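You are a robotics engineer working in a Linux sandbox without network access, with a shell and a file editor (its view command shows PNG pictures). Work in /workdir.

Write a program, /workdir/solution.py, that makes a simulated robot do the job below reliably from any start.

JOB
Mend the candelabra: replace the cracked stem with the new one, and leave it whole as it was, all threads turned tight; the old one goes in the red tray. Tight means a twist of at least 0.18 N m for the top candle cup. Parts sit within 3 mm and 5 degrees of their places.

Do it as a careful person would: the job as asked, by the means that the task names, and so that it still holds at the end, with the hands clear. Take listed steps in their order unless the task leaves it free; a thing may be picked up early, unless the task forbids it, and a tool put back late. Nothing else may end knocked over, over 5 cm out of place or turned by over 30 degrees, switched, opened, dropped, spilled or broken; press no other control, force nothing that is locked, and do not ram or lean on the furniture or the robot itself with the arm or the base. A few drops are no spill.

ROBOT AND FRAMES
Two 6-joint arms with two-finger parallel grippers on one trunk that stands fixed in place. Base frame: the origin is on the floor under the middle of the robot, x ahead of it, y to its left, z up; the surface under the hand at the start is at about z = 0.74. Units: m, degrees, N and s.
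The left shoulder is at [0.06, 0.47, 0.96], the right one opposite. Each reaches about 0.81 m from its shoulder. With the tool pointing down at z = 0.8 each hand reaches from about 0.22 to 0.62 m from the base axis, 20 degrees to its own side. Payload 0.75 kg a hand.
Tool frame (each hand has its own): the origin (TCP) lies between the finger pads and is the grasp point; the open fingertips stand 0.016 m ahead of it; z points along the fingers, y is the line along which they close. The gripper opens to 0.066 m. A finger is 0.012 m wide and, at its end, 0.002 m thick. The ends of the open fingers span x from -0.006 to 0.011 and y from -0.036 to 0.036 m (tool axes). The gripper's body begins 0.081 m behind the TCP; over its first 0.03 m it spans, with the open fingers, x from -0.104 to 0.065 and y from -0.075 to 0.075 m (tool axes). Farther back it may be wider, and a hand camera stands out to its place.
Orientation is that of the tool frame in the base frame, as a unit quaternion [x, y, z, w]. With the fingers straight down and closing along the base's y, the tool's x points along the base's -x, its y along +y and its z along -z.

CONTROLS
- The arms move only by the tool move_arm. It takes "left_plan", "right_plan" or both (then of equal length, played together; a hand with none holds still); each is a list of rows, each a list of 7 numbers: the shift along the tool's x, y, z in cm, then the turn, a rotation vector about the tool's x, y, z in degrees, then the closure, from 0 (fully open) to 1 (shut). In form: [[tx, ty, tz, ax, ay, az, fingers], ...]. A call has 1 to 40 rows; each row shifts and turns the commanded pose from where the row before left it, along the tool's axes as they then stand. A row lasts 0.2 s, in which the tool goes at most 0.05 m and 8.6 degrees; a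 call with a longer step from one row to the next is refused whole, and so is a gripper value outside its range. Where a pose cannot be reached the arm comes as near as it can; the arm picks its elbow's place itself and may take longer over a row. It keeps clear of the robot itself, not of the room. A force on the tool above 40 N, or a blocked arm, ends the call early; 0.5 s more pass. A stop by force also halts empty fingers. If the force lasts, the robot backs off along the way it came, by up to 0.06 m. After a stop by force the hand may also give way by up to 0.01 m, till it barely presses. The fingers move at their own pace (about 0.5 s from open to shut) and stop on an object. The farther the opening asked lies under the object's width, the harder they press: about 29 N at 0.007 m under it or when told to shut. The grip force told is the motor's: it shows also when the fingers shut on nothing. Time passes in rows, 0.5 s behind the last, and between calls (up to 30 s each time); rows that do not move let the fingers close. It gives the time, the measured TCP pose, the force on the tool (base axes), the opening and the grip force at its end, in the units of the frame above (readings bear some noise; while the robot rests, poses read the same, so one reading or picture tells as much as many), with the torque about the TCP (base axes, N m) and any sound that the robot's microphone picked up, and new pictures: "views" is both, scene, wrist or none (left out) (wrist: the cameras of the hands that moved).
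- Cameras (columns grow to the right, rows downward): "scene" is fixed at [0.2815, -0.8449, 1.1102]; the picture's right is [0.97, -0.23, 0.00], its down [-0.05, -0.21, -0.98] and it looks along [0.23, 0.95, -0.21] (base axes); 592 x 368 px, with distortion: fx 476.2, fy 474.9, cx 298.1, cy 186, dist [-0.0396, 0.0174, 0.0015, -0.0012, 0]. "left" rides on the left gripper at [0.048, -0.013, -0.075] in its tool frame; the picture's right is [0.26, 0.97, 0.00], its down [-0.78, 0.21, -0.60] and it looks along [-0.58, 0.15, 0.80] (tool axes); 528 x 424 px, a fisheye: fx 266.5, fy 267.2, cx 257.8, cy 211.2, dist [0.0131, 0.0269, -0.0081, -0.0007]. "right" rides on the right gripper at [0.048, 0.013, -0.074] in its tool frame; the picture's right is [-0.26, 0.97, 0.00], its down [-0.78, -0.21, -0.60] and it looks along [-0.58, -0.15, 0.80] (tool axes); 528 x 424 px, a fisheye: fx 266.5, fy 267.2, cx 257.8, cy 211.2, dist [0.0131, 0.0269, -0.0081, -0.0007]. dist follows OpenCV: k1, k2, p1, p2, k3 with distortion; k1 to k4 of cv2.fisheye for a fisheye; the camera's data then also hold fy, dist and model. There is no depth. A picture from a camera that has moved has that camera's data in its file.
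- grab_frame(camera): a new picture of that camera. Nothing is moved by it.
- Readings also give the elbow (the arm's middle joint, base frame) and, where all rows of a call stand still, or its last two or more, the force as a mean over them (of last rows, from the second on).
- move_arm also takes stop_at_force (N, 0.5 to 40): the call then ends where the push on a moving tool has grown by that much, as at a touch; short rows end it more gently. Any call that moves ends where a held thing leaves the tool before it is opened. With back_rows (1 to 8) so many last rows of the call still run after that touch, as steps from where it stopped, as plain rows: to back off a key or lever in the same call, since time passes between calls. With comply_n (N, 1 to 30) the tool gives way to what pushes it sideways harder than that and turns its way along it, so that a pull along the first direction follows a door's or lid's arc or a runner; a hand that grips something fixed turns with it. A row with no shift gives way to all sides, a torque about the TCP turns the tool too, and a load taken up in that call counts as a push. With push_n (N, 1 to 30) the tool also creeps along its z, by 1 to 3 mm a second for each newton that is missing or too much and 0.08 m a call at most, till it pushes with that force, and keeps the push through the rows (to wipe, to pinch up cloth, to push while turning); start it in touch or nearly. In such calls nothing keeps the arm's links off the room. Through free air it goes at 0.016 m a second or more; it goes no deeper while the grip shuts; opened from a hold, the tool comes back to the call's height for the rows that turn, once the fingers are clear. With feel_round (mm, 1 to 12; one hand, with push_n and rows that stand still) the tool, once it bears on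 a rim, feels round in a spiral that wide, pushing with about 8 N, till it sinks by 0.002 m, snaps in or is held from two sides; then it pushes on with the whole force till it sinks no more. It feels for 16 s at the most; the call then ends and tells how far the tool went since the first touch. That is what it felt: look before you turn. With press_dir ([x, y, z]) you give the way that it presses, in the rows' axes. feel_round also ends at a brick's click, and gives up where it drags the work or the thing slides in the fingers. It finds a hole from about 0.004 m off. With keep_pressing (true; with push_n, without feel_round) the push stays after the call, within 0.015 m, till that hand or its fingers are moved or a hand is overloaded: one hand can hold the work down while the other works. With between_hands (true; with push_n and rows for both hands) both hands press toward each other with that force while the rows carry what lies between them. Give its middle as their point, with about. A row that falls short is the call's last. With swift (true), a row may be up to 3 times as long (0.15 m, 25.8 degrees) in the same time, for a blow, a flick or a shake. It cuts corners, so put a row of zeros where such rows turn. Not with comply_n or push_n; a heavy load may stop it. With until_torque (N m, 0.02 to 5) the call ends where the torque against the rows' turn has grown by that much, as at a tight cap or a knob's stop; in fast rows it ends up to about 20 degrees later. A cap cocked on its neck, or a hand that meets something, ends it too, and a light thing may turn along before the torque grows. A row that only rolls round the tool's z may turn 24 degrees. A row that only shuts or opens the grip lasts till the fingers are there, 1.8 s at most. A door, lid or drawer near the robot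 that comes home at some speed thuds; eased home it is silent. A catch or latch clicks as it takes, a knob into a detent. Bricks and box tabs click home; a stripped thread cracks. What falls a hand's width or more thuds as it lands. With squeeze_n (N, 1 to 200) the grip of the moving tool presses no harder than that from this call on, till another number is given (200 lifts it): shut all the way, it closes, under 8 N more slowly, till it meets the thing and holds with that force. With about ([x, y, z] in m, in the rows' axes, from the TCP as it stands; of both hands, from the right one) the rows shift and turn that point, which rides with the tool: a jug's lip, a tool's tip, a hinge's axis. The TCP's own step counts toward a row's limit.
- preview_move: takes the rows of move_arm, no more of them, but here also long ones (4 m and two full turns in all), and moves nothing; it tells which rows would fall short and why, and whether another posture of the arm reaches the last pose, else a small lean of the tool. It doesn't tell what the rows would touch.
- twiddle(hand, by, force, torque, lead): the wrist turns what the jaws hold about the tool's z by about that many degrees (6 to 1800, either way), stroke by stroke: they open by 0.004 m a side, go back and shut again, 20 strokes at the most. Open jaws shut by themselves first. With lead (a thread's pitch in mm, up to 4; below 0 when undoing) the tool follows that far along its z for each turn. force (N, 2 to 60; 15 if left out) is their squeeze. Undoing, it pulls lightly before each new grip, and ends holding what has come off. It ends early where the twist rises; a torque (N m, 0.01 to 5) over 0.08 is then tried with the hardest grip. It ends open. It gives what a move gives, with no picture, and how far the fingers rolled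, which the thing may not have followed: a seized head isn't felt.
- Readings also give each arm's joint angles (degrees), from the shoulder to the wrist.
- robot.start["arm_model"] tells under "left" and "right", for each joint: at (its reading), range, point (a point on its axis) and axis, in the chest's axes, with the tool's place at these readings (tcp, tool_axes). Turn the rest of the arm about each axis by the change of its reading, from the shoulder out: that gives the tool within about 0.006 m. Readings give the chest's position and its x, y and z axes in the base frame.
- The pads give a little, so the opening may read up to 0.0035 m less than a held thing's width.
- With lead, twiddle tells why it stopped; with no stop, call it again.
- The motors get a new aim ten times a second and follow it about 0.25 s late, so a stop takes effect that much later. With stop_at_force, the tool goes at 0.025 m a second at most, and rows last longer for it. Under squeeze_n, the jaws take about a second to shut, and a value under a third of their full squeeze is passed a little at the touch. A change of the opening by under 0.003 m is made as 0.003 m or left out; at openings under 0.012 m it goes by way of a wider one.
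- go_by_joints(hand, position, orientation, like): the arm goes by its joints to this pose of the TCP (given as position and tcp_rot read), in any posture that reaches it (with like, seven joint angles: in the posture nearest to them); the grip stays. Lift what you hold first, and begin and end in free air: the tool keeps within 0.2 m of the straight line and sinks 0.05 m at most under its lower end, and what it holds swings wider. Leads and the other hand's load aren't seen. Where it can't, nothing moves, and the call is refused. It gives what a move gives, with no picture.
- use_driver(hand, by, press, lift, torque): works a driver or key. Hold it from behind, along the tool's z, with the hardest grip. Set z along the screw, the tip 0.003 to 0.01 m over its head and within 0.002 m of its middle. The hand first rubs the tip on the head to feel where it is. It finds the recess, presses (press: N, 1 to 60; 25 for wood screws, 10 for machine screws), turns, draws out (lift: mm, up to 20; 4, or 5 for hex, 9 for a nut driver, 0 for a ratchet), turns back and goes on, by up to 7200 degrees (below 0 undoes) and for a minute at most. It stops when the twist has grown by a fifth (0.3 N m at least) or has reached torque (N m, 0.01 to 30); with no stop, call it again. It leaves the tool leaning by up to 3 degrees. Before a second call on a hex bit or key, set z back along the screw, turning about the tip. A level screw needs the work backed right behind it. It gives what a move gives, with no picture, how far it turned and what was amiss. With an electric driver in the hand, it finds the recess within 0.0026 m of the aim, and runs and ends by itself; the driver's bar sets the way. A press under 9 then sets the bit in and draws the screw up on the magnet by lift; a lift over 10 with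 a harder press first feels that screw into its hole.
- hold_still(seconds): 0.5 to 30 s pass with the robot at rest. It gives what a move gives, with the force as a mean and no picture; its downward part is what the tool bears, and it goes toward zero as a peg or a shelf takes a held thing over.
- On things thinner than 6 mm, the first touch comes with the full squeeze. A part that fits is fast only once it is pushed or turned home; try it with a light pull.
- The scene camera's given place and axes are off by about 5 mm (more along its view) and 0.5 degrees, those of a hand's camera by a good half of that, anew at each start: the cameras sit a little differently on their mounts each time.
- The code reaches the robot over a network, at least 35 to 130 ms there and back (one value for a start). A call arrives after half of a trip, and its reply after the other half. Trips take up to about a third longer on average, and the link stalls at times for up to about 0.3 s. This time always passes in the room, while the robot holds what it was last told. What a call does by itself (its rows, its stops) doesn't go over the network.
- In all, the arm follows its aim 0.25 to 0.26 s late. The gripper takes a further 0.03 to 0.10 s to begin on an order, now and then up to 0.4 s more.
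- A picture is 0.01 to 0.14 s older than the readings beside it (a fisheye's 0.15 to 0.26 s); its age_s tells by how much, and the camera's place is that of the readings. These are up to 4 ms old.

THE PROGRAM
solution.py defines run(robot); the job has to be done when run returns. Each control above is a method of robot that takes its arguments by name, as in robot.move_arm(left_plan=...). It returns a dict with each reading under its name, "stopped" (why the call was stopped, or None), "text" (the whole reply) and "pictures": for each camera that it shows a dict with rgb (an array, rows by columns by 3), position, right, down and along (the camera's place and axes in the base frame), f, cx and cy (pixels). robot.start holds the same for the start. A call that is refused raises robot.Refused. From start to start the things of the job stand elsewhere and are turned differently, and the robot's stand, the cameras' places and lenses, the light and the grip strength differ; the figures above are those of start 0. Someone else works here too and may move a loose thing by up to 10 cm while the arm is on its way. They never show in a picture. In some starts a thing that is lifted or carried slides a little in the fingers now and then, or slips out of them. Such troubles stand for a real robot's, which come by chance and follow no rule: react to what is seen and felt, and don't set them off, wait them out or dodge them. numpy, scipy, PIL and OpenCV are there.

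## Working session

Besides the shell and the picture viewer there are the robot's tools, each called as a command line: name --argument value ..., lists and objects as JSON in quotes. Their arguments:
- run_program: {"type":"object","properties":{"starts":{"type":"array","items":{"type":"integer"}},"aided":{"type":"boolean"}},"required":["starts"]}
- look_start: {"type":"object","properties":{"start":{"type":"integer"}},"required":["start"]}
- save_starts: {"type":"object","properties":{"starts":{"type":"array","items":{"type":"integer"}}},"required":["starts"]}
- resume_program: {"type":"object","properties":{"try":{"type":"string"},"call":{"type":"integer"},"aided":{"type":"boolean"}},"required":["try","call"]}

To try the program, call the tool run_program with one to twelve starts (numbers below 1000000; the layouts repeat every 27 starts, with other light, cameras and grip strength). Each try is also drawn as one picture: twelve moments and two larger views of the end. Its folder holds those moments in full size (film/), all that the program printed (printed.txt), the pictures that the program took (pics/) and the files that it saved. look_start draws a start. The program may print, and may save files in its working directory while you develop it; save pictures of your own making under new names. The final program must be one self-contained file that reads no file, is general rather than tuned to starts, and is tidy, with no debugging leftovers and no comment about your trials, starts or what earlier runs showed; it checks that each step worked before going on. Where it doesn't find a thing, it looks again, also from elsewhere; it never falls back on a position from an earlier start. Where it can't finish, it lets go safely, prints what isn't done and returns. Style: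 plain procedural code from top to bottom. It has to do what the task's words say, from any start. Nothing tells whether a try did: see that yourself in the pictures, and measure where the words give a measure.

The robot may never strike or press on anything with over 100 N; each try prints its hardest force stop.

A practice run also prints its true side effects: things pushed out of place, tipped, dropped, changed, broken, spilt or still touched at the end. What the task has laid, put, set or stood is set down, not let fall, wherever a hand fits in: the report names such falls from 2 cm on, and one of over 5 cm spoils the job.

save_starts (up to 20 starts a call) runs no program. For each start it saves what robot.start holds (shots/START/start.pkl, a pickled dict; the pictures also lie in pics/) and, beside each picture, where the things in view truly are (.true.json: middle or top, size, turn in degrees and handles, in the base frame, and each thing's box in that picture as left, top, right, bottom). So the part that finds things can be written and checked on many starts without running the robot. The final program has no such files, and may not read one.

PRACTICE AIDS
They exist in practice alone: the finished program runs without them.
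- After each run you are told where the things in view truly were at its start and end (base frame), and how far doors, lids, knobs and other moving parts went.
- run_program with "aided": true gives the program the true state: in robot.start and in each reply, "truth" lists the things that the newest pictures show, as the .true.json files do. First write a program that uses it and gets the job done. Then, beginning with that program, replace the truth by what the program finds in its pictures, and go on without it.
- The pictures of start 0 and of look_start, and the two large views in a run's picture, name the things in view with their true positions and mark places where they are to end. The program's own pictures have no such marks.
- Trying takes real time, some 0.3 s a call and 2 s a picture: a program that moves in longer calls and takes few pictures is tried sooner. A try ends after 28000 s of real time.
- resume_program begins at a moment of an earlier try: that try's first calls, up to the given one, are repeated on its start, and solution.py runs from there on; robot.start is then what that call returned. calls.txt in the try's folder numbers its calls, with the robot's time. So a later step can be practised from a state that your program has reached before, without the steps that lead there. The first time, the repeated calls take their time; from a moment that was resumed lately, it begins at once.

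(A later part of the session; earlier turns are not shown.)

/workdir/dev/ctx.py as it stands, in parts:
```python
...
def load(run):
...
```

```bash
cd /workdir && cat src/e_job.py; cat dev/wrap.py; cat dev/build.sh; cat dev/o.sh
```

```text
# ---------------------------------------------------------------- the job

def clear_the_way(job):
    """Move each part that stands awkwardly to a better place."""
    for part in loose_parts(job):
        if part.astray:
            if part.shape is not ARMS:
                part.rot = rot_z(bearing(part.pos - job.foot))  # turns the slim side of the hand toward the rod
            take(job, job.left, part, PLUMB)
            set_down(job.left, part.place)
            plan_places(job)


def prepare(job, part):
    survey(job)
    plan_places(job)


def put_aside(job, part):
    arm = job.left
    take_stock(job)
    if not part.mounted:
        return
    if part is job.branches:
        reach_for(job, arm, part, PLUMB)
        job.spread = bearing(part.rot[:, 0]) if job.spread is None else job.spread
        turn_branches(job, bearing(job.foot - arm.shoulder))
    if part is job.cup:
        unscrew(job)
    else:
        take(job, arm, part, part.pitch)
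    set_down(arm, part.place)


def to_relay(job, stem):
    """Stand a stem where both hands can take it from the side."""
    stem.place = job.relay
    if not at_relay(job, stem):
        take(job, job.left, stem, stem.pitch if stem.mounted else STEEP)
        set_down(job.left, stem.place)


def discard(job, stem):
    arm = job.right
    take_stock(job)
    if job.parts[0] is not stem:
        return
    clear_the_way(job)
    if stem.mounted or norm((stem.pos - arm.shoulder) * FLAT) > 0.6:
        to_relay(job, stem)
    stand_back(job.left)
    take(job, arm, stem, SLANTED if at_relay(job, stem) else STEEP)
    floor = job.tray.pos + 4 * MM * UP
    travel(arm, *carry_pose(arm, floor + 70 * MM * UP))
    if out_of_place(job, overview(job), [job.tray]):
        raise Setback("the tray is not where it was")
    set_down(arm, floor)
    if not stem_in_tray(job, [look(job.left)]):
        raise Setback("the %s is not in the tray" % stem.name)
    job.parts = job.parts[1:]
    stand_back(arm)


def spread_branches(job):
    """Turn the arm piece on the rod back to how it sat."""
    arm, part = job.left, job.branches
    reach_for(job, arm, part, PLUMB)
    for _ in range(3):
        if abs(wrapped(job.spread - bearing(part.rot[:, 0]), np.pi)) > 1.5 * DEG:
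            turn_branches(job, job.spread)
            centre_on(job, arm, part, 3 * MM)


def mount(job, part):
    if part is job.new:
        take_stock(job)
    if not part.mounted:
        clear_the_way(job)
        if part is job.new:
            to_relay(job, part)
        take(job, job.left, part, part.pitch)
        if part is job.cup:
            start_thread(job)
        else:
            slide_on(job)
    if part is job.branches:
        spread_branches(job)


def tighten(job, cup):
    mount(job, cup)
    screw_home(job)


def inspect(job, part):
    """Look with the right hand's camera whether every part is on its seat."""
    views = [overview(job)] + close_ups(job.right, job.foot)
    stand_back(job.right)
    if not any(stem_in_tray(job, [view]) for view in views):
        raise Setback("the %s is not seen in the tray" % job.old.name)
    whole = [locate(view, stack(job), job.foot, span=14 * MM, rise=6 * MM, lean=1 * DEG) for view in views]
    for part in job.parts:
        scores = [score_at(view, part.shape, fit.pos + part.seat * fit.rot[:, 2], fit.rot @ part.rot,
                           placed(stack(job, part), fit.pos, fit.rot)) for view, fit in zip(views, whole)]
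        if max(scores) < GOOD_FIT:
            raise GiveUp("the %s is not seen on its seat" % part.name)


def free_hands(job):
    """Put down what is held, open the fingers and take both hands away."""
    for arm in sorted((job.right, job.left), key=lambda arm: bool(arm.held)):
        if arm.held and not arm.held.mounted:
            lift(arm, OFF_ROD)
            set_down(arm, arm.held.place)
        arm.held = None
        set_gap(arm, OPENING)
        stand_back(arm)


def persist(job, step, part):
    """Do a step; after a setback, free the hands, find out how things stand, and try again."""
    for attempt in range(5):
        try:
            if attempt:
                free_hands(job)
            if attempt and job.relay is not None:
                take_stock(job, part)
            return step(job, part)
        except Setback as setback:
            print("Setback: %s." % setback)
    raise GiveUp("there were too many setbacks")


def run(robot):
    job = new_job(robot)
    above_stem = [job.collar, job.branches, job.ball, job.pan, job.cup]
    steps = [("find the %s", prepare, job.new), ("loosen the %s", loosen, job.cup)]
    steps += [("take off the %s", put_aside, part) for part in reversed(above_stem)]
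    steps += [("put the %s in the tray", discard, job.old)]
    steps += [("put on the %s", mount, part) for part in [job.new] + above_stem]
    steps += [("tighten the %s", tighten, job.cup), ("check all parts up to the %s", inspect, job.cup)]
    try:
        while steps:
            persist(job, *steps[0][1:])
            steps.pop(0)
        print("The candelabra is mended.")
    except (GiveUp, robot.Refused) as trouble:
        print("Stopped: %s. Not done: %s." % (trouble, ", ".join(words % part.name for words, _, part in steps)))
        for _ in range(3):
            try:
                return free_hands(job)
            except (GiveUp, Setback, robot.Refused) as trouble:
                print("While letting go: %s." % trouble)


# ======== dev wrapper: logging and replay
import sys as _sys, pickle as _pk, time as _time, traceback as _tb
class _Stop(BaseException): pass
class _Robot:
    def __init__(self, robot, replay=None, upto=0):
        self._r = robot; self.log = []; self.n = 0; self.truth = {}; self.upto = upto
        self.old = _pk.load(open('/workdir/runs/%s/log.pkl' % replay, 'rb')) if replay else None
        self.start = self.old[0][2] if replay else _pk.load(open('/workdir/runs/%s/log.pkl' % SNAP[0], 'rb'))[0][2] if SNAP else dict(robot.start)
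        self.log.append(('start', {}, self.start)); self.last = self.start
        self.Refused = robot.Refused if robot else type('Refused', (Exception,), {})
    def __getattr__(self, name):
        def call(**kw):
            if self.n < self.upto and self.n + 1 < len(self.old):
                nm, k, r = self.old[self.n + 1]
                if nm != name or [a for a in k if 'plan' in a] != [a for a in kw if 'plan' in a] or k.get('camera') != kw.get('camera'):
                    print('REPLAY MISMATCH at', self.n + 1, nm, name); raise _Stop()
            elif self._r is None: raise _Stop()
            else: r = dict(getattr(self._r, name)(**kw))
            self.n += 1; self.log.append((name, kw, r))
            if 'time_s' in r: self.last = r
            if r.get('truth') and name == 'grab_frame':
                ch = []
                for t in r['truth']:
                    o = self.truth.get(t['name']); self.truth[t['name']] = t
                    if o and 'centre' in t and 'yaw' in t and (o['centre'], o['yaw'], o.get('tilt')) != (t['centre'], t['yaw'], t.get('tilt')): ch.append('%s %d %d %d y%d t%d' % (t['name'].replace('new stem', 'new').split()[-1], *np.round(np.array(t['centre'])*1000), t['yaw'], t.get('tilt') or 0))
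                if ch: say('TRUTH', '; '.join(ch))
            extra = [l for l in r['text'].split('\n') if not l.startswith(('left', 'right', 'time_s', 'chest', 'taken'))]
            if r.get('stopped') or extra: say('!!', r.get('stopped'), extra)
            return r
        return call
def say(*a):
    print('[%d %.0fs]' % (_R.n, _R.last['time_s']), *a)
def mm(v): return (np.asarray(v)*1000).round(1)
def dg(v): return (np.asarray(v)/DEG).round(2)
def _hook(name, fn):
    if name not in globals(): return
    orig = globals()[name]
    def f(*a, **k):
        r = orig(*a, **k); fn(r, *a, **k); return r
    globals()[name] = f
_FITS = []
def _on_refine(r, views, shape, pos, rot, slack, blockers=(), **k):
    _FITS.append((_R.n, [(v.picture['rgb'], outline(v, placed(shape, r.pos, r.rot), blockers).pixels) for v in views]))
    say('  fit#%d' % (len(_FITS)-1), ''.join(v.arm.name[0] for v in views), '%s%d' % (shape[0].colour, len(shape)), mm(r.pos), 'tilt', dg(r.rot[:2, 2]).round(1), 'yaw %.0f sc %.2f sup %.2f n %d' % (bearing(r.rot[:, 0])/DEG, r.score, r.support, r.count))
_hook('refine', _on_refine)
_hook('follow', lambda r, arm, path, *a, **k: say('    mv', arm.name[0], len(path)-1, mm(arm.pos), 'err', mm(arm.pos-chain(arm, path[-1])[0]), 'q', dg(arm.q[3:]).round(0), 'F', arm.force.round(1), 'gap', mm(arm.gap)))
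_hook('set_gap', lambda r, arm, gap, *a, **k: say('    gap', arm.name[0], mm(gap), '->', mm(arm.gap), mm(arm.pos)))
_hook('calibrate_joints', lambda r, arms, views, *a: say('calib', r, [dg(a.offset) for a in arms]))
def _on_send(r, arm, aims, **k):
    e = _R.log[-1][2]
    if 'aim' in e: arm.aim = e['aim']
    else: e['aim'] = arm.aim.copy()
_hook('send', _on_send)
_hook('roll_to', lambda r, arm, *a, **k: say('    roll', dg(arm.q[5]), 'lag', dg(arm.aim[5]-arm.q[5]), mm(arm.pos), 'F', arm.force.round(1), 'Tr %.2f' % -(arm.torque @ arm.rot[:, 2]), 'gap', mm(arm.gap)))
_hook('watched_offset', lambda r, job: say('OFFSET', job.left.held.name, mm(r[0]), 'across %.1f' % mm(r[0] @ r[1]), 'own', mm(job.foot + ROD_HEIGHT * UP - held_pose(job.left)[0])))
_hook('comes_up', lambda r, arm: say('COMES', r))
_hook('wrench', lambda r, *a: say('WRENCH', r.round(2)))
_hook('out_of_place', lambda r, *a: say('MISSING', [t.name for t in r]))
_hook('plan_places', lambda r, job: say('PLAN foot', mm(job.foot)[:2], 'relay', mm(job.relay)[:2], [(p.name[:4], p.astray, mm(p.place)[:2].astype(int).tolist()) for p in job.parts if hasattr(p, 'place')]))
_hook('best_place', lambda r, job, m: say('  margin %d' % mm(np.min(m, axis=0).max())))
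_hook('check_hold', lambda r, arm, v: say('  HOLD', mm(arm.held.hold.pos), 'pitch %.1f side %.1f' % (np.arctan2(-arm.held.hold.rot[2, 2], -arm.held.hold.rot[0, 2])/DEG, arm.held.hold.rot[1, 2]/DEG)))
_SNAPS = {}; _K = [0]; _persist = persist; _BASE = [0]
def persist(job, step, *a):
    k = _K[0]; _K[0] += 1
    if SNAP and k < SNAP[1]: return
    if SNAP and k == SNAP[1]:
        _BASE[0], old = _pk.load(open('/workdir/runs/%s/snaps.pkl' % SNAP[0], 'rb'))[k]; old = _pk.loads(old)
        for name, v in vars(old).items():
            if name in ('left', 'right'): v.robot = _R; vars(getattr(job, name)).update(vars(v))
            elif hasattr(v, 'mounted'): vars(getattr(job, name)).update({x: y for x, y in vars(v).items() if x in ('pos', 'rot', 'mounted', 'place', 'astray') or not hasattr(getattr(job, name), x)})
            elif name != 'parts': setattr(job, {'yaw': 'spread'}.get(name, name), v)
        job.parts = job.parts[-len(old.parts):]
    job.left.robot = job.right.robot = None; _SNAPS[k] = (_BASE[0] + _R.n, _pk.dumps(job)); job.left.robot = job.right.robot = _R
    say('STEP', k, 'call', _SNAPS[k][0], step.__name__, [getattr(x, 'name', '') for x in a])
    if k == UNTIL: raise _Stop()
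    return _persist(job, step, *a)
_run = run
def run(robot, replay=()):
    global _R
    np.set_printoptions(suppress=True, precision=3, linewidth=220)
    _R = _Robot(robot, *replay); t0 = _time.time(); out = _sys.stdout
    if robot: _sys.stdout = open('out.txt', 'w', buffering=1)
    try: _run(_R)
    except _Stop: pass
    except Exception: out.write(_tb.format_exc()[-500:])
    finally:
        _sys.stdout = out
        if robot:
            _pk.dump(_R.log, open('log.pkl', 'wb')); _pk.dump(_SNAPS, open('snaps.pkl', 'wb')); open('snap.txt', 'w').write(' '.join(map(str, SNAP)))
            idx = {id(p['rgb']): (i, c) for i, e in enumerate(_R.log) for c, p in e[2].get('pictures', {}).items()}
            _pk.dump([(n, [(idx.get(id(im), im), px) for im, px in vs]) for n, vs in _FITS], open('fits.pkl', 'wb'))
            print(''.join([l for l in open('out.txt') if not l.startswith('[')][-3:])[-400:], 'real %.0f s cpu %.0f' % (_time.time()-t0, _time.process_time()))
#!/bin/bash
# usage: [X=extra.py] [UNTIL=step] build.sh [snap_run step]   (prints the call number to resume from)
cd /workdir
cat src/*.py $X > solution.py
if [ -n "$1" ]; then R=$(basename runs/$1*); echo "SNAP = ('$R', $2)" >> solution.py; python3 -c "import pickle;print('$R', pickle.load(open('runs/$R/snaps.pkl','rb'))[$2][0])"; else echo "SNAP = ()" >> solution.py; fi
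echo "UNTIL = ${UNTIL:-None}" >> solution.py
cat dev/wrap.py >> solution.py
python3 -m py_compile solution.py
#!/bin/bash
# o.sh run from [to] [grep]
awk -v a=$2 -v b=${3:-99999} '{n=substr($1,2)+0} /^\[/{ok=(n>=a && n<=b)} ok' /workdir/runs/$1*/out.txt | sed 's/  */ /g; s/\[ /[/g' | grep -E "${4:-.}" | cut -c1-${W:-200}
```

```bash
cd /workdir && cat dev/ctx.py; cat dev/fits.py; cat dev/ed.py; ls runs; dev/o.sh 023 298 330
```

```text
# load(run): replays the survey of a run offline; returns job, L and view(i) for the picture of call i
import sys, glob, pickle, io, contextlib, os
sys.path.insert(0,'/workdir/dev')
for f in sorted(glob.glob('/workdir/src/*.py')): exec(compile(open(f).read(), f, 'exec'))
from fits import draw, sheet
np.set_printoptions(suppress=True, precision=2, linewidth=200)
def say(*a): print(*a)
def mm(v): return (np.asarray(v)*1000).round(1)
def dg(v): return (np.asarray(v)/DEG).round(2)
def load(run):
    d=glob.glob('/workdir/runs/%s*'%run)[0]; L=pickle.load(open(d+'/log.pkl','rb'))
    class R:
        start=L[0][2]; n=0
        def __getattr__(s,name):
            def call(**k): s.n+=1; assert L[s.n][0]==name; return L[s.n][2]
            return call
    S=pickle.load(open(d+'/snaps.pkl','rb')) if os.path.exists(d+'/snaps.pkl') else {}
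    S.pop(0,None)
    if os.path.exists(d+'/job.pkl') or S:
        job=new_job(R()); c=pickle.load(open(d+'/job.pkl','rb')) if os.path.exists(d+'/job.pkl') else pickle.loads(S[min(S)][1])
        for k in ('left','right','foot','tray','room','headroom'): setattr(job,k,getattr(c,k))
        job.branches.rot=c.branches.rot; job.new.pos=c.new.pos
    else:
        job=new_job(R()); survey(job); job.left.robot=job.right.robot=None; pickle.dump(job,open(d+'/job.pkl','wb'))
    def view(i):
        cam=L[i][1]['camera']; arm=getattr(job,cam)
        for a in (job.left,job.right): take_readings(a,[e[2] for e in L[:i] if a.name+'_plan' in e[1] or e[0]=='start'][-1])
        return as_view(arm,L[i][2]['pictures'][cam])
    return job,L,view
def truth(L,i,name):
    for e in L[i::-1]:
        for t in e[2].get('truth') or []:
            if name in t['name']: return t
def show(v,shape,pos,rot=UPRIGHT,label='',blockers=(),half=None): return draw(v.picture['rgb'],outline(v,placed(shape,pos,rot),blockers).pixels,label,half)
def ff(f): return '%s tilt %s yaw %.1f sc %.2f sup %.2f n %d'%(mm(f.pos),dg(f.rot[:2,2]).round(1),bearing(f.rot[:,0])/DEG,f.score,f.support,f.count)

import re
def logged(run,tag):
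    out=[]
    for l in open(glob.glob('/workdir/runs/%s*/out.txt'%run)[0]):
        m=re.match(r'\[(\d+) .*fit#\d+ \w (\w+) \[([^]]*)\].*yaw (\S+) sc (\S+)',l)
        if m and m[2]==tag: out.append((int(m[1]),np.array(m[3].split(),float)*MM,float(m[4])*DEG,float(m[5])))
    return out
# usage: fits.py run cols scale idx...   (idx: fit number, or cN for the picture of call N)
import sys, pickle, numpy as np, cv2
def draw(im, px, label, half=None):
    im = np.clip(im, 0, 255).astype(np.uint8)
    if len(px): c = (px.min(0)+px.max(0))/2; r = half or np.ptp(px, axis=0).max()/2*1.15+15
    else: c = np.array([im.shape[1]/2, im.shape[0]/2]); r = half or im.shape[1]/2
    s = 290/r*(-1 if im.shape[1] == 528 else 1); M = np.array([[s, 0, 290-c[0]*s], [0, s, 290-c[1]*s]])
    out = cv2.warpAffine(im, M, (580, 580), flags=cv2.INTER_CUBIC)
    for p in px@M[:, :2].T+M[:, 2]: cv2.circle(out, (int(round(p[0])), int(round(p[1]))), 1, (0, 255, 0), -1)
    cv2.putText(out, label, (5, 24), 0, 0.8, (255, 255, 0), 2); return out
def sheet(ims, cols, scale):
    while len(ims) % cols: ims.append(np.zeros_like(ims[0]))
    W = np.vstack([np.hstack(ims[i:i+cols]) for i in range(0, len(ims), cols)])
    cv2.imwrite('/workdir/dev/m.png', cv2.resize(W, None, fx=scale, fy=scale, interpolation=cv2.INTER_AREA)[..., ::-1])
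if __name__ == '__main__':
    import glob
    d = glob.glob('/workdir/runs/%s*' % sys.argv[1])[0]; L = pickle.load(open(d+'/log.pkl', 'rb')); F = pickle.load(open(d+'/fits.pkl', 'rb')); ims = []
    for a in sys.argv[4:]:
        if a[0] in 'cz':
            for c, p in L[int(a[1:])][2]['pictures'].items(): ims.append(draw(p['rgb'], np.zeros((0, 2)), a, 110 if a[0] == 'z' else None))
        else:
            for im, px in F[int(a)][1]: ims.append(draw(L[im[0]][2]['pictures'][im[1]]['rgb'] if isinstance(im, tuple) else im, px, a))
    sheet(ims, int(sys.argv[2]), float(sys.argv[3]))
def sub(p, a, b):
    s=open(p).read(); assert s.count(a)==1,(p,a,s.count(a)); open(p,'w').write(s.replace(a,b))
def between(p, a, b, new):
    s=open(p).read(); i=s.index(a); j=s.index(b,i) if b else len(s); open(p,'w').write(s[:i]+new+s[j:])
A,B,C,D,J=['/workdir/src/%s.py'%n for n in ('a_arm','b_vision','c_survey','d_handle','e_job')]
003_start1
004_start1
004_start2
005_start2
006_start11
007_start11
008_start11
009_start11
010_start11
011_start11
013_start27
013_start29
013_start30
013_start40
013_start43
013_start44
014_start29
015_start29
016_start29
017_start29
018_start29
019_start29
020_start29
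021_start29
022_start29
023_start71
[298 494s] mv l 4 [543. 250.7 801. ] err [-0.9 0.7 -3.8] q [-1. 35. -1.] F [0. 0.3 -1.6] gap 51.0
[298 494s] STEP 7 call 298 discard ['cracked stem']
[299 496s] mv l 6 [543.9 249.7 1001.6] err [0.8 -1. 1.6] q [-1. 66. 0.] F [0.2 -1.2 0.5] gap 51.0
[300 499s] mv l 9 [260.3 289.8 1078.8] err [-0.5 0.4 -1.2] q [-1. 83. -0.] F [1.4 -0.6 0.7] gap 51.0
[301 499s] TRUTH collar 557 240 747 y24 t0
[301 499s] fit#290 l red1 [560. 4.5 743.4] tilt [-0. 0.1] yaw 25 sc 0.83 sup 1.00 n 71
[301 499s] fit#291 l blue1 [530.2 383.2 738.7] tilt [-0. -0.] yaw 1 sc 0.70 sup 0.92 n 36
[301 499s] fit#292 l brass1 [560.4 242.5 740. ] tilt [0. -0.] yaw -5 sc 0.89 sup 1.00 n 15
[301 499s] fit#293 l brass17 [453.4 204. 740. ] tilt [-0.1 0.1] yaw -34 sc 0.73 sup 0.93 n 121
[301 499s] fit#294 l brass1 [325.7 -17.6 740. ] tilt [0. 0.] yaw 16 sc 0.00 sup 0.00 n 0
[301 499s] fit#295 l brass3 [403.9 129.4 739.9] tilt [-0. -0.] yaw 133 sc 0.63 sup 0.83 n 33
[301 499s] MISSING ['drip pan']
[302 502s] mv l 5 [229.1 152.3 1062.9] err [-0. 0.2 2.9] q [-1. 69. -1.] F [-0.3 1.1 -0.3] gap 51.0
[304 504s] mv l 8 [434.1 333.9 1060.1] err [-1.9 0.7 0.1] q [-1. 77. -0.] F [-3.3 0.6 -1.7] gap 51.0
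[306 507s] mv l 5 [419.9 437.3 1042.5] err [1.1 -1.3 2.5] q [-1. 43. -0.] F [1.6 -0.9 0.8] gap 51.0
[308 509s] mv l 7 [314.1 243.4 1021.4] err [1.4 0.9 1.4] q [-0. 31. -1.] F [1. 0.2 0. ] gap 51.0
[310 512s] mv r 8 [239.4 -68.6 1059.8] err [0.3 -0.6 -0.2] q [-2. 77. 2.] F [-0.6 -0.6 -0.1] gap 66.1
[312 515s] mv r 8 [342.6 -108. 1018.6] err [-0.7 -0.5 -1.4] q [-2. 27. 2.] F [0.6 0.5 -1.4] gap 66.1
[314 517s] mv r 6 [414.2 -283.5 1062.7] err [0.9 -1.3 2.7] q [-2. 63. 2.] F [0.6 0.6 0.2] gap 66.1
[315 517s] fit#296 l brass5 [370.9 358.6 743.8] tilt [-0.1 0.2] yaw 1 sc 0.72 sup 0.97 n 153
[315 517s] fit#297 r brass5 [373.4 362.7 737.8] tilt [-0.1 -0. ] yaw 0 sc 0.53 sup 0.97 n 109
[315 517s] fit#298 r brass5 [372.7 363.6 737.7] tilt [-0.1 0. ] yaw 1 sc 0.50 sup 0.93 n 102
[315 517s] fit#299 l brass5 [370.9 358.6 743.7] tilt [-0.1 0.2] yaw 0 sc 0.72 sup 0.96 n 152
[315 517s] fit#300 r brass5 [373. 361.4 738.7] tilt [-0.1 -0. ] yaw 0 sc 0.53 sup 0.96 n 110
[315 517s] fit#301 r brass5 [372.1 359.2 740. ] tilt [-0.1 0.1] yaw 0 sc 0.51 sup 0.92 n 102
[315 517s] fit#302 l brass5 [505.2 165.5 745.6] tilt [0.1 0.2] yaw 0 sc 0.09 sup 0.18 n 172
[315 517s] fit#303 l brass5 [533.9 161.4 742.7] tilt [0. 0.1] yaw 0 sc 0.11 sup 0.21 n 136
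[315 517s] fit#304 r brass5 [529.6 180.7 748.2] tilt [-0. 0.] yaw 0 sc 0.14 sup 0.16 n 136
[315 517s] fit#305 l brass5 [385.5 352. 737.5] tilt [0. 0.] yaw 0 sc 0.27 sup 0.33 n 151
[315 517s] fit#306 r brass5 [373. 361.4 738.7] tilt [-0.1 -0. ] yaw 0 sc 0.53 sup 0.96 n 110
[315 517s] fit#307 r brass5 [371.8 357.7 740.8] tilt [-0.1 0.1] yaw 0 sc 0.51 sup 0.93 n 100
[315 517s] fit#308 r brass5 [316.8 -30. 726. ] tilt [-0.1 0.1] yaw -0 sc 0.08 sup 0.21 n 159
[315 517s] fit#309 l brass5 [320.6 -3.9 740.7] tilt [-0. -0.] yaw -0 sc 0.08 sup 0.20 n 154
[315 517s] fit#310 l brass5 [314.6 -29.4 727.1] tilt [-0. 0.] yaw 0 sc 0.16 sup 0.26 n 124
[315 517s] fit#311 l brass5 [457.7 218.3 739.5] tilt [-0.1 -0.1] yaw 0 sc 0.03 sup 0.19 n 162
[315 517s] fit#312 l brass5 [465.2 218.5 751.3] tilt [0. 0.1] yaw 1 sc 0.06 sup 0.18 n 176
[315 517s] fit#313 l brass5 [429.9 214.8 744.1] tilt [-0. 0.] yaw -0 sc 0.06 sup 0.21 n 158
[315 517s] fit#314 r brass1 [334.1 -19.9 729.6] tilt [0. 0.] yaw 17 sc 0.49 sup 1.00 n 44
[315 517s] fit#315 l brass1 [326.6 -23.5 747.5] tilt [0. -0.] yaw 15 sc 0.92 sup 1.00 n 39
[315 517s] fit#316 l brass1 [328.7 -25. 745.3] tilt [0. 0.] yaw 17 sc 0.87 sup 0.77 n 39
[315 517s] fit#317 r brass1 [322. 636. 738.2] tilt [-0. 0.] yaw -3 sc 0.29 sup 0.52 n 18
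[315 517s] fit#318 r brass1 [320. 640. 740.] tilt [0. 0.] yaw -3 sc 0.00 sup 0.00 n 0
[315 517s] fit#319 l brass1 [320. 640. 740.] tilt [0. 0.] yaw -3 sc 0.00 sup 0.00 n 0
[315 517s] fit#320 l brass1 [465.6 615.3 729.2] tilt [0. 0.] yaw 28 sc 0.32 sup 0.26 n 36
[315 517s] fit#321 l brass1 [452.9 622.6 730.8] tilt [0. 0.] yaw 3 sc 0.35 sup 0.39 n 37
[315 517s] fit#322 l brass1 [462.1 619.4 733.9] tilt [0. 0.] yaw 26 sc 0.28 sup 0.46 n 31
[315 517s] fit#323 r brass1 [332.8 -21.3 733.1] tilt [0. 0.] yaw -1 sc 0.48 sup 0.82 n 44
[315 517s] fit#324 l brass1 [331.6 -33.9 733.4] tilt [-0. -0.] yaw 13 sc 0.89 sup 0.73 n 37
[315 517s] fit#325 l brass1 [330.8 -30.8 740. ] tilt [0. 0.] yaw 18 sc 0.86 sup 0.74 n 38
[315 517s] fit#326 r brass1 [348. 646.1 740.9] tilt [-0. 0.] yaw -3 sc 0.17 sup 0.22 n 18
[315 517s] fit#327 r brass1 [352.2 642.2 736.8] tilt [-0. 0.] yaw -3 sc 0.33 sup 0.39 n 17
[315 517s] fit#328 l brass1 [350. 645. 740.] tilt [0. 0.] yaw -3 sc 0.00 sup 0.00 n 0
[315 517s] margin 12
[315 517s] PLAN foot [370.9 358.6] relay [295. 185.] [('new ', np.False_, [529, 382]), ('coll', np.False_, [558, 242]), ('arm ', np.False_, [453, 203]), ('ball', np.False_, [388, 46]), ('drip', np.Fal
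[316 522s] mv l 6 [315.9 378. 1002.3] err [-0.7 -0.1 2.3] q [0. 1. -1.] F [0. 0.1 -0.8] gap 66.1
[317 525s] mv l 13 [320.1 380.8 848.6] err [3.4 2.8 17.4] q [-1. -77. 0.] F [-1.3 0.5 2.6] gap 66.1
[318 525s] fit#329 l blue1 [373.6 357.6 768.6] tilt [0.4 -0.2] yaw -1 sc 0.68 sup 0.86 n 112
[319 527s] mv l 4 [345.1 370. 837.7] err [5.3 0.3 16. ] q [-1. -75. 0.] F [-0.5 0.5 -3.6] gap 66.1
[320 530s] mv l 6 [376. 357.8 822.2] err [6.3 -1.3 15.4] q [-1. -73. 0.] F [-1.1 -1.2 -4.5] gap 66.1
[321 530s] fit#330 l blue1 [371.4 357.6 767.4] tilt [-0.1 0.8] yaw 1 sc 0.57 sup 0.79 n 207
[322 531s] mv l 1 [376. 355.2 829. ] err [3.7 0. 11.9] q [-1. -73. 0.] F [-1.5 0. -4.5] gap 66.1
[323 532s] mv l 1 [378.2 354.6 830.2] err [6. -1.2 12.8] q [-1. -73. 0.] F [-0.3 0.1 -5.9] gap 66.1
[324 534s] mv l 1 [375.7 356.8 828.4] err [3.6 -0.4 12.1] q [-1. -73. -0.] F [-1. 0.6 -2.7] gap 66.1
[325 535s] gap l 0 -> 43.4 [376. 356.3 829.1]
Setback: the fingers did not close on the cracked stem.
[326 536s] gap r 66.0 -> 66.1 [413.8 -283.5 1062.5]
[327 537s] mv r 1 [412.5 -284.2 1059.2] err [-0.7 -2. -0.8] q [-2. 63. 2.] F [-1.1 -0.1 -1.3] gap 66.1
[328 538s] gap l 66.0 -> 66.1 [376.5 356. 830.6]
[329 541s] mv l 9 [382.5 354.1 1023.8] err [6. -1.9 23.8] q [-4. -9. 3.] F [0.1 -0.1 1.2] gap 66.1
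[330 544s] mv l 8 [424.2 437.4 1055.5] err [5.5 -1.2 15.5] q [-1. 46. -0.] F [0.3 -0.4 0. ] gap 66.1
```

```bash
cd /workdir && python3 -c "
import pickle,numpy as np
L=pickle.load(open('runs/023_start71/log.pkl','rb'))
print(L[0][2]['arm_model']['left'])
for i in range(312,327):
    n,k,r=L[i]
    print(i,n,r.get('left_joint angles'),r.get('left_position'),r.get('left_elbow'),r.get('left_force'))
print(L[319][2]['text'])
"
```

```text
{'at': [35.37, -15.75, 0.0, 81.02, 0.09, 115.48, 35.24], 'range': [[-175.0, 175.0], [-104.0, 70.0], [0.0, 0.0], [2.0, 178.0], [-175.0, 175.0], [-105.0, 126.0], [-175.0, 175.0]], 'point': [[0.06, 0.47, -0.0481], [0.06, 0.47, 0.0], [0.06, 0.47, 0.0], [0.0403, 0.484, 0.3049], [0.1885, 0.3788, 0.3886], [0.2625, 0.3262, 0.4304], [0.2613, 0.3269, 0.3257]], 'axis': [[0.0, 0.0, -1.0], [0.5789, 0.8154, 0.0], [0.0, 0.0, 0.0], [0.5789, 0.8154, 0.0], [-0.7406, 0.5258, -0.4183], [0.5795, 0.815, -0.0015], [0.0115, -0.0064, 0.9999]], 'slides': [False, False, False, False, False, False, False], 'tcp': [0.2603, 0.3275, 0.2307], 'tool_axes': [[-0.9999, 0.0022, 0.0107], [0.0023, 1.0, 0.0064], [-0.0107, 0.0064, -0.9999]]}
312 move_arm [42.1, -26.5, 0.0, 133.6, 0.1, 30.7, 0.6] [0.3125, 0.2417, 1.0193] [0.0002, 0.5238, 1.2551] [0.7, -0.6, -0.2]
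313 grab_frame None None None None
314 move_arm [42.1, -26.5, 0.0, 133.6, 0.1, 30.7, 0.6] [0.3125, 0.2416, 1.0194] [0.0002, 0.5238, 1.2551] [-0.2, -0.4, -0.1]
315 grab_frame None None None None
316 move_arm [19.9, -48.4, 0.0, 161.9, -0.5, 1.3, 0.9] [0.3154, 0.3774, 1.0004] [-0.114, 0.5331, 1.2041] [0.2, 0.4, -0.5]
317 move_arm [19.5, 18.7, 0.0, 173.0, 1.4, -77.1, -0.3] [0.3192, 0.3834, 0.8481] [0.2039, 0.419, 1.225] [-1.3, 0.5, 2.6]
318 grab_frame None None None None
319 move_arm [19.4, 22.3, 0.0, 167.4, 0.7, -75.4, -0.4] [0.3442, 0.3725, 0.837] [0.2191, 0.4141, 1.2148] [-0.5, 0.5, -3.6]
320 move_arm [20.0, 26.8, 0.0, 160.3, 1.4, -72.7, -0.1] [0.3749, 0.3601, 0.8215] [0.237, 0.406, 1.201] [-1.1, -1.2, -4.5]
321 grab_frame None None None None
322 move_arm [20.4, 25.4, 0.0, 160.6, 1.2, -72.7, 0.0] [0.3751, 0.3577, 0.8282] [0.2309, 0.406, 1.205] [-1.5, 0.0, -4.5]
323 move_arm [20.1, 25.5, 0.0, 160.3, 0.8, -73.1, -0.1] [0.3773, 0.357, 0.8293] [0.232, 0.407, 1.205] [-0.3, 0.1, -5.9]
324 move_arm [19.9, 25.5, 0.0, 160.7, 0.9, -72.8, 0.0] [0.3746, 0.3592, 0.8276] [0.2321, 0.408, 1.205] [-1.0, 0.6, -2.7]
325 move_arm [19.8, 25.5, 0.0, 160.7, 0.5, -72.9, -0.1] [0.375, 0.3587, 0.8283] [0.2321, 0.408, 1.205] [-0.4, 0.5, -0.7]
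326 move_arm [19.8, 25.5, 0.0, 160.7, 0.5, -72.9, -0.1] [0.3751, 0.3587, 0.8283] [0.2321, 0.408, 1.205] [-0.2, -0.1, 0.9]
time_s: 527.4
left_position: [0.3442, 0.3725, 0.837]
left_tcp_rot: [0.14, 0.828, -0.086, 0.536]
left_force: [-0.5, 0.5, -3.6]
left_torque: [-0.07, -0.09, 0.0]
left_finger_gap: 0.0661
left_gripper_force: 0.1
left_joint angles: [19.4, 22.3, 0.0, 167.4, 0.7, -75.4, -0.4]
left_elbow: [0.2191, 0.4141, 1.2148]
right_position: [0.4127, -0.2889, 1.0566]
right_tcp_rot: [-0.226, 0.954, 0.036, 0.194]
right_force: [0.4, 0.2, -0.6]
right_torque: [0.03, 0.04, -0.02]
right_finger_gap: 0.0661
right_gripper_force: 0.1
right_joint angles: [28.0, -7.4, 0.0, 102.0, -1.8, 62.7, 1.8]
right_elbow: [0.078, -0.46, 1.2652]
left joints allow a turn about the tool's z of: [170.0, -170.0]
chest position: [0.0001, 0.0, 0.96]
chest axes: [[1.0, 0.0, 0.0], [0.0, 1.0, 0.0], [0.0, 0.0, 1.0]]
```

```bash
cd /workdir && python3 -c "
import pickle,numpy as np
L=pickle.load(open('runs/023_start71/log.pkl','rb'))
print(L[317][2]['text'])
print(L[317][2].keys())
print(np.array(L[317][1]['left_plan']).round(2))
for i in (315,316,317,319,320,329,330): 
    if 'aim' in L[i][2]: print(i,np.degrees(L[i][2]['aim']).round(1), L[i][2]['left_joint angles'])
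import collections
c=collections.Counter()
for n,k,r in L[1:]:
    for l in r['text'].split('\n'): c[l.split(':')[0]]+=1
print(c)
"; dev/o.sh 023 330 420 'mv l' | head -40
```

```text
time_s: 525.2
left_position: [0.3192, 0.3834, 0.8481]
left_tcp_rot: [0.136, 0.83, -0.082, 0.534]
left_force: [-1.3, 0.5, 2.6]
left_torque: [0.01, 0.04, -0.02]
left_finger_gap: 0.0661
left_gripper_force: 0.2
left_joint angles: [19.5, 18.7, 0.0, 173.0, 1.4, -77.1, -0.3]
left_elbow: [0.2039, 0.419, 1.225]
left hand out of reach, approached as far as the arm can: row 12 (row 12: the arm would meet the robot's body; short by 0.003 m and 0.0 degrees)
right_position: [0.4128, -0.2889, 1.0566]
right_tcp_rot: [-0.226, 0.954, 0.036, 0.194]
right_force: [0.5, 0.9, -0.3]
right_torque: [0.0, 0.03, 0.0]
right_finger_gap: 0.0661
right_gripper_force: 0.1
right_joint angles: [28.0, -7.4, 0.0, 102.0, -1.8, 62.7, 1.8]
right_elbow: [0.078, -0.46, 1.2652]
left joints allow a turn about the tool's z of: [110.0, -150.0]
chest position: [0.0001, 0.0, 0.96]
chest axes: [[1.0, 0.0, 0.0], [0.0, 1.0, 0.0], [0.0, 0.0, 1.0]]
dict_keys(['stopped', 'text', 'time_s', 'left_position', 'left_tcp_rot', 'left_force', 'left_torque', 'left_finger_gap', 'left_gripper_force', 'left_joint angles', 'left_elbow', 'left hand out of reach, approached as far as the arm can', 'right_position', 'right_tcp_rot', 'right_force', 'right_torque', 'right_finger_gap', 'right_gripper_force', 'right_joint angles', 'right_elbow', "left joints allow a turn about the tool's z of", 'chest position', 'chest axes', 'truth', 'pictures', 'aim'])
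[[ 1.47  0.08  0.43 -0.14  0.22 -0.13  0.  ]
 [ 1.21 -0.02  0.55  0.03 -0.    0.08  0.  ]
 [ 1.21  0.06  0.54 -0.12 -0.    0.02  0.  ]
 [ 1.22  0.08  0.54 -0.17 -0.   -0.09  0.  ]
 [ 1.22  0.07  0.54 -0.15  0.    0.06  0.  ]
 [ 1.22  0.15  0.53 -0.3   0.01  0.02  0.  ]
 [ 1.22  0.07  0.53 -0.15  0.03  0.11  0.  ]
 [ 1.22  0.06  0.52 -0.14  0.05  0.13  0.  ]
 [ 1.21  0.05  0.52 -0.12  0.07  0.16  0.  ]
 [ 1.21  0.04  0.52 -0.1   0.08  0.17  0.  ]
 [ 0.8   0.01  0.91 -0.07 -0.71  0.16  0.  ]
 [ 1.29  0.01  0.49 -0.04  0.13  0.17  0.  ]
 [ 1.27 -0.    0.49 -0.02  0.1   0.15  0.  ]
 [ 0.    0.    0.    0.    0.    0.    0.  ]
 [ 0.23 -0.06 -0.17  0.14  0.7   0.04  0.  ]
 [ 0.    0.    0.    0.    0.    0.    0.  ]
 [ 0.    0.    0.    0.    0.    0.    0.  ]
 [ 0.    0.    0.    0.    0.    0.    0.  ]
 [ 0.    0.    0.    0.    0.    0.    0.  ]]
316 [-19.8 -48.1 161.1  -1.2   1.    0.3] [19.9, -48.4, 0.0, 161.9, -0.5, 1.3, 0.9]
317 [-19.8  27.7 171.9  -1.3 -84.9   0.2] [19.5, 18.7, 0.0, 173.0, 1.4, -77.1, -0.3]
319 [-1.990e+01  2.880e+01  1.666e+02 -1.100e+00 -8.090e+01  1.000e-01] [19.4, 22.3, 0.0, 167.4, 0.7, -75.4, -0.4]
320 [-2.010e+01  3.180e+01  1.596e+02 -1.100e+00 -7.710e+01 -1.000e-01] [20.0, 26.8, 0.0, 160.3, 1.4, -72.7, -0.1]
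329 [-20.1 -28.  152.8  -0.3 -12.5  -0.7] [20.1, -30.6, 0.0, 151.2, 3.6, -8.8, -2.6]
330 [ -5.4 -19.4 120.9  -0.7  42.6  -0.3] [5.0, -19.9, 0.0, 118.9, 1.3, 45.6, 0.1]
Counter({'time_s': 340, 'left_position': 340, 'left_tcp_rot': 340, 'left_force': 340, 'left_torque': 340, 'left_finger_gap': 340, 'left_gripper_force': 340, 'left_joint angles': 340, 'left_elbow': 340, 'right_position': 340, 'right_tcp_rot': 340, 'right_force': 340, 'right_torque': 340, 'right_finger_gap': 340, 'right_gripper_force': 340, 'right_joint angles': 340, 'right_elbow': 340, 'chest position': 340, 'chest axes': 340, "left joints allow a turn about the tool's z of": 284, 'taken': 157, 'left_mean force': 59, 'right_mean force': 59, "right joints allow a turn about the tool's z of": 56, 'left hand out of reach, approached as far as the arm can': 7, 'stopped in row 1 (left hand)': 1})
[330 544s] mv l 8 [424.2 437.4 1055.5] err [5.5 -1.2 15.5] q [-1. 46. -0.] F [0.3 -0.4 0. ] gap 66.1
[331 547s] mv l 8 [265. 287.2 1093.7] err [4.2 -2.2 13.7] q [0. 85. -1.] F [0.4 0.9 -0.1] gap 66.1
[333 550s] mv l 5 [233.5 148.8 1069.9] err [4.4 -3.3 9.9] q [-0. 70. -0.] F [-0.6 1.3 -1.9] gap 66.1
[335 553s] mv l 8 [439.5 330.7 1070. ] err [3.5 -2.5 10. ] q [-1. 78. 0.] F [-0.2 -0.9 0.1] gap 66.1
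[337 555s] mv l 5 [423.8 438. 1056.5] err [5.1 -0.6 16.5] q [-1. 44. 0.] F [3.6 0.3 1. ] gap 66.1
[339 557s] mv l 7 [317.6 240.8 1035.7] err [4.8 -1.7 15.7] q [0. 32. -1.] F [1. -1. -0.3] gap 66.1
[347 570s] mv l 8 [262. 285.5 1089.9] err [1.3 -3.8 9.9] q [-1. 84. -0.] F [0.1 0.8 -0.6] gap 66.1
[349 572s] mv l 5 [228.5 151.9 1067.1] err [-0.6 -0.2 7.1] q [-0. 70. -0.] F [-1.5 3.8 -2.2] gap 66.1
[351 575s] mv l 8 [436.5 332.1 1068. ] err [0.6 -1.1 8. ] q [-1. 78. 0.] F [-0.5 0.8 0.4] gap 66.1
[353 577s] mv l 5 [421.5 440.4 1050.4] err [2.7 1.8 10.4] q [-1. 45. 0.] F [3.7 -0.3 0.9] gap 66.1
[355 580s] mv l 7 [314.2 242.3 1028.8] err [1.4 -0.2 8.8] q [0. 32. -1.] F [1.4 -1.2 -1.2] gap 66.1
[363 593s] mv l 6 [316. 378.7 1009.8] err [-0.8 0.9 9.8] q [3. 4. -4.] F [1.4 -0.7 0.2] gap 66.1
[364 596s] mv l 13 [312.1 384.2 853.3] err [-4.8 6.4 22.1] q [-2. -77. 0.] F [-1. 0.9 3. ] gap 66.1
[366 598s] mv l 5 [337.1 373.4 842. ] err [-2.6 4.8 20.5] q [-2. -75. -0.] F [-0.5 0.8 -1.5] gap 66.1
[367 601s] mv l 7 [367.6 361.8 823.6] err [-2. 4. 16.9] q [-1. -73. 0.] F [-1.2 0.3 -4.6] gap 66.1
[369 602s] mv l 1 [373.6 358.1 834.4] err [0.8 3.2 17.3] q [-1. -73. -0.] F [0.3 0.2 -3.5] gap 66.1
[370 603s] mv l 1 [374. 356.3 834.6] err [1.7 0.1 17.8] q [-1. -73. -0.] F [0.3 0.2 -5.4] gap 66.1
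[371 604s] mv l 1 [376.3 356.3 836.9] err [3.5 -0.7 19.5] q [-1. -73. -0.] F [0.3 -0.7 -4.7] gap 66.1
[376 612s] mv l 8 [379.6 355.2 1006. ] err [0.1 -0.9 6. ] q [1. -19. -2.] F [1.1 -1. -1.1] gap 66.1
[377 616s] mv l 9 [417.2 438.7 1043.7] err [-1.6 0.1 3.7] q [-1. 43. 0.] F [-0.8 -0. -0.7] gap 66.1
[378 619s] mv l 8 [258.1 289.1 1080.6] err [-2.7 -0.2 0.6] q [-1. 83. -0.] F [-0.1 -0.3 -0.2] gap 66.1
[380 621s] mv l 5 [230. 152.9 1059.9] err [0.9 0.7 -0.1] q [-0. 69. -1.] F [1.2 0. -0.6] gap 66.1
[382 624s] mv l 8 [436. 333. 1059.1] err [0.1 -0.2 -0.9] q [-1. 77. 0.] F [0. -0.1 -0.5] gap 66.1
[384 626s] mv l 5 [418.6 438.9 1042.8] err [-0.1 0.2 2.8] q [-1. 43. 0.] F [-0.1 -0.2 -0.1] gap 66.1
[386 628s] mv l 7 [314.6 242.9 1021.2] err [1.8 0.4 1.2] q [-0. 31. -0.] F [0.2 0.4 -0.4] gap 66.1
[394 641s] mv l 8 [260.6 289.3 1080.7] err [-0.2 -0.1 0.7] q [-0. 83. -1.] F [-0.1 -0.5 0.9] gap 66.1
[396 645s] mv l 12 [317.5 378.2 1003.5] err [1. 0.1 3.5] q [0. 1. -1.] F [0.2 -0.1 0.8] gap 66.1
[397 648s] mv l 13 [318.2 380.3 847.7] err [1.8 2.2 16.5] q [-1. -77. 0.] F [-1.1 0.5 3.9] gap 66.1
[399 650s] mv l 4 [343.6 369.3 837.1] err [4.7 -0.2 15.6] q [-0. -75. 0.] F [0.6 0.5 -2.1] gap 66.1
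[400 653s] mv l 6 [374.5 358.9 821.5] err [5.8 0.1 14.9] q [-1. -73. 0.] F [-0.1 1.1 -3.3] gap 66.1
[402 654s] mv l 1 [379.3 354.3 834.3] err [5.7 -1.8 14.5] q [-1. -73. -0.] F [-1.4 -0.4 -4.6] gap 66.1
[403 655s] mv l 1 [376. 356.9 832.3] err [3.1 -1.2 13.3] q [-1. -73. -0.] F [0.5 0.4 -2.9] gap 66.1
[404 656s] mv l 1 [379.2 354.7 833.9] err [6.2 -2.7 15. ] q [-1. -73. -0.] F [-0.2 -0.4 -4.8] gap 66.1
[409 665s] mv l 9 [387.7 354. 1020.2] err [5.3 -0.8 20.2] q [3. -10. -4.] F [0.9 -0.1 -0.5] gap 65.8
[410 668s] mv l 8 [423.1 438.1 1056.8] err [4.4 -0.5 16.8] q [-2. 46. 1.] F [-0.9 0.6 -1. ] gap 65.8
[411 671s] mv l 8 [264. 285.6 1093. ] err [3.3 -3.7 13. ] q [-1. 85. 0.] F [0.5 0.4 0.3] gap 65.8
[413 674s] mv l 5 [228.6 146.6 1071.3] err [-0.5 -5.5 11.3] q [-1. 70. -0.] F [-0.4 -0.4 0. ] gap 65.8
[415 676s] mv l 8 [439.3 331. 1072.7] err [3.3 -2.2 12.7] q [-1. 79. -0.] F [-3. 0.8 -2.1] gap 65.8
[417 679s] mv l 6 [424.5 438.5 1057.1] err [5.8 -0.2 17.1] q [-2. 45. 1.] F [3.2 -0.4 2. ] gap 65.8
[419 681s] mv l 7 [316.6 240.4 1035.9] err [3.8 -2.1 15.9] q [-1. 32. 0.] F [2.6 -1.3 1.7] gap 65.8
```

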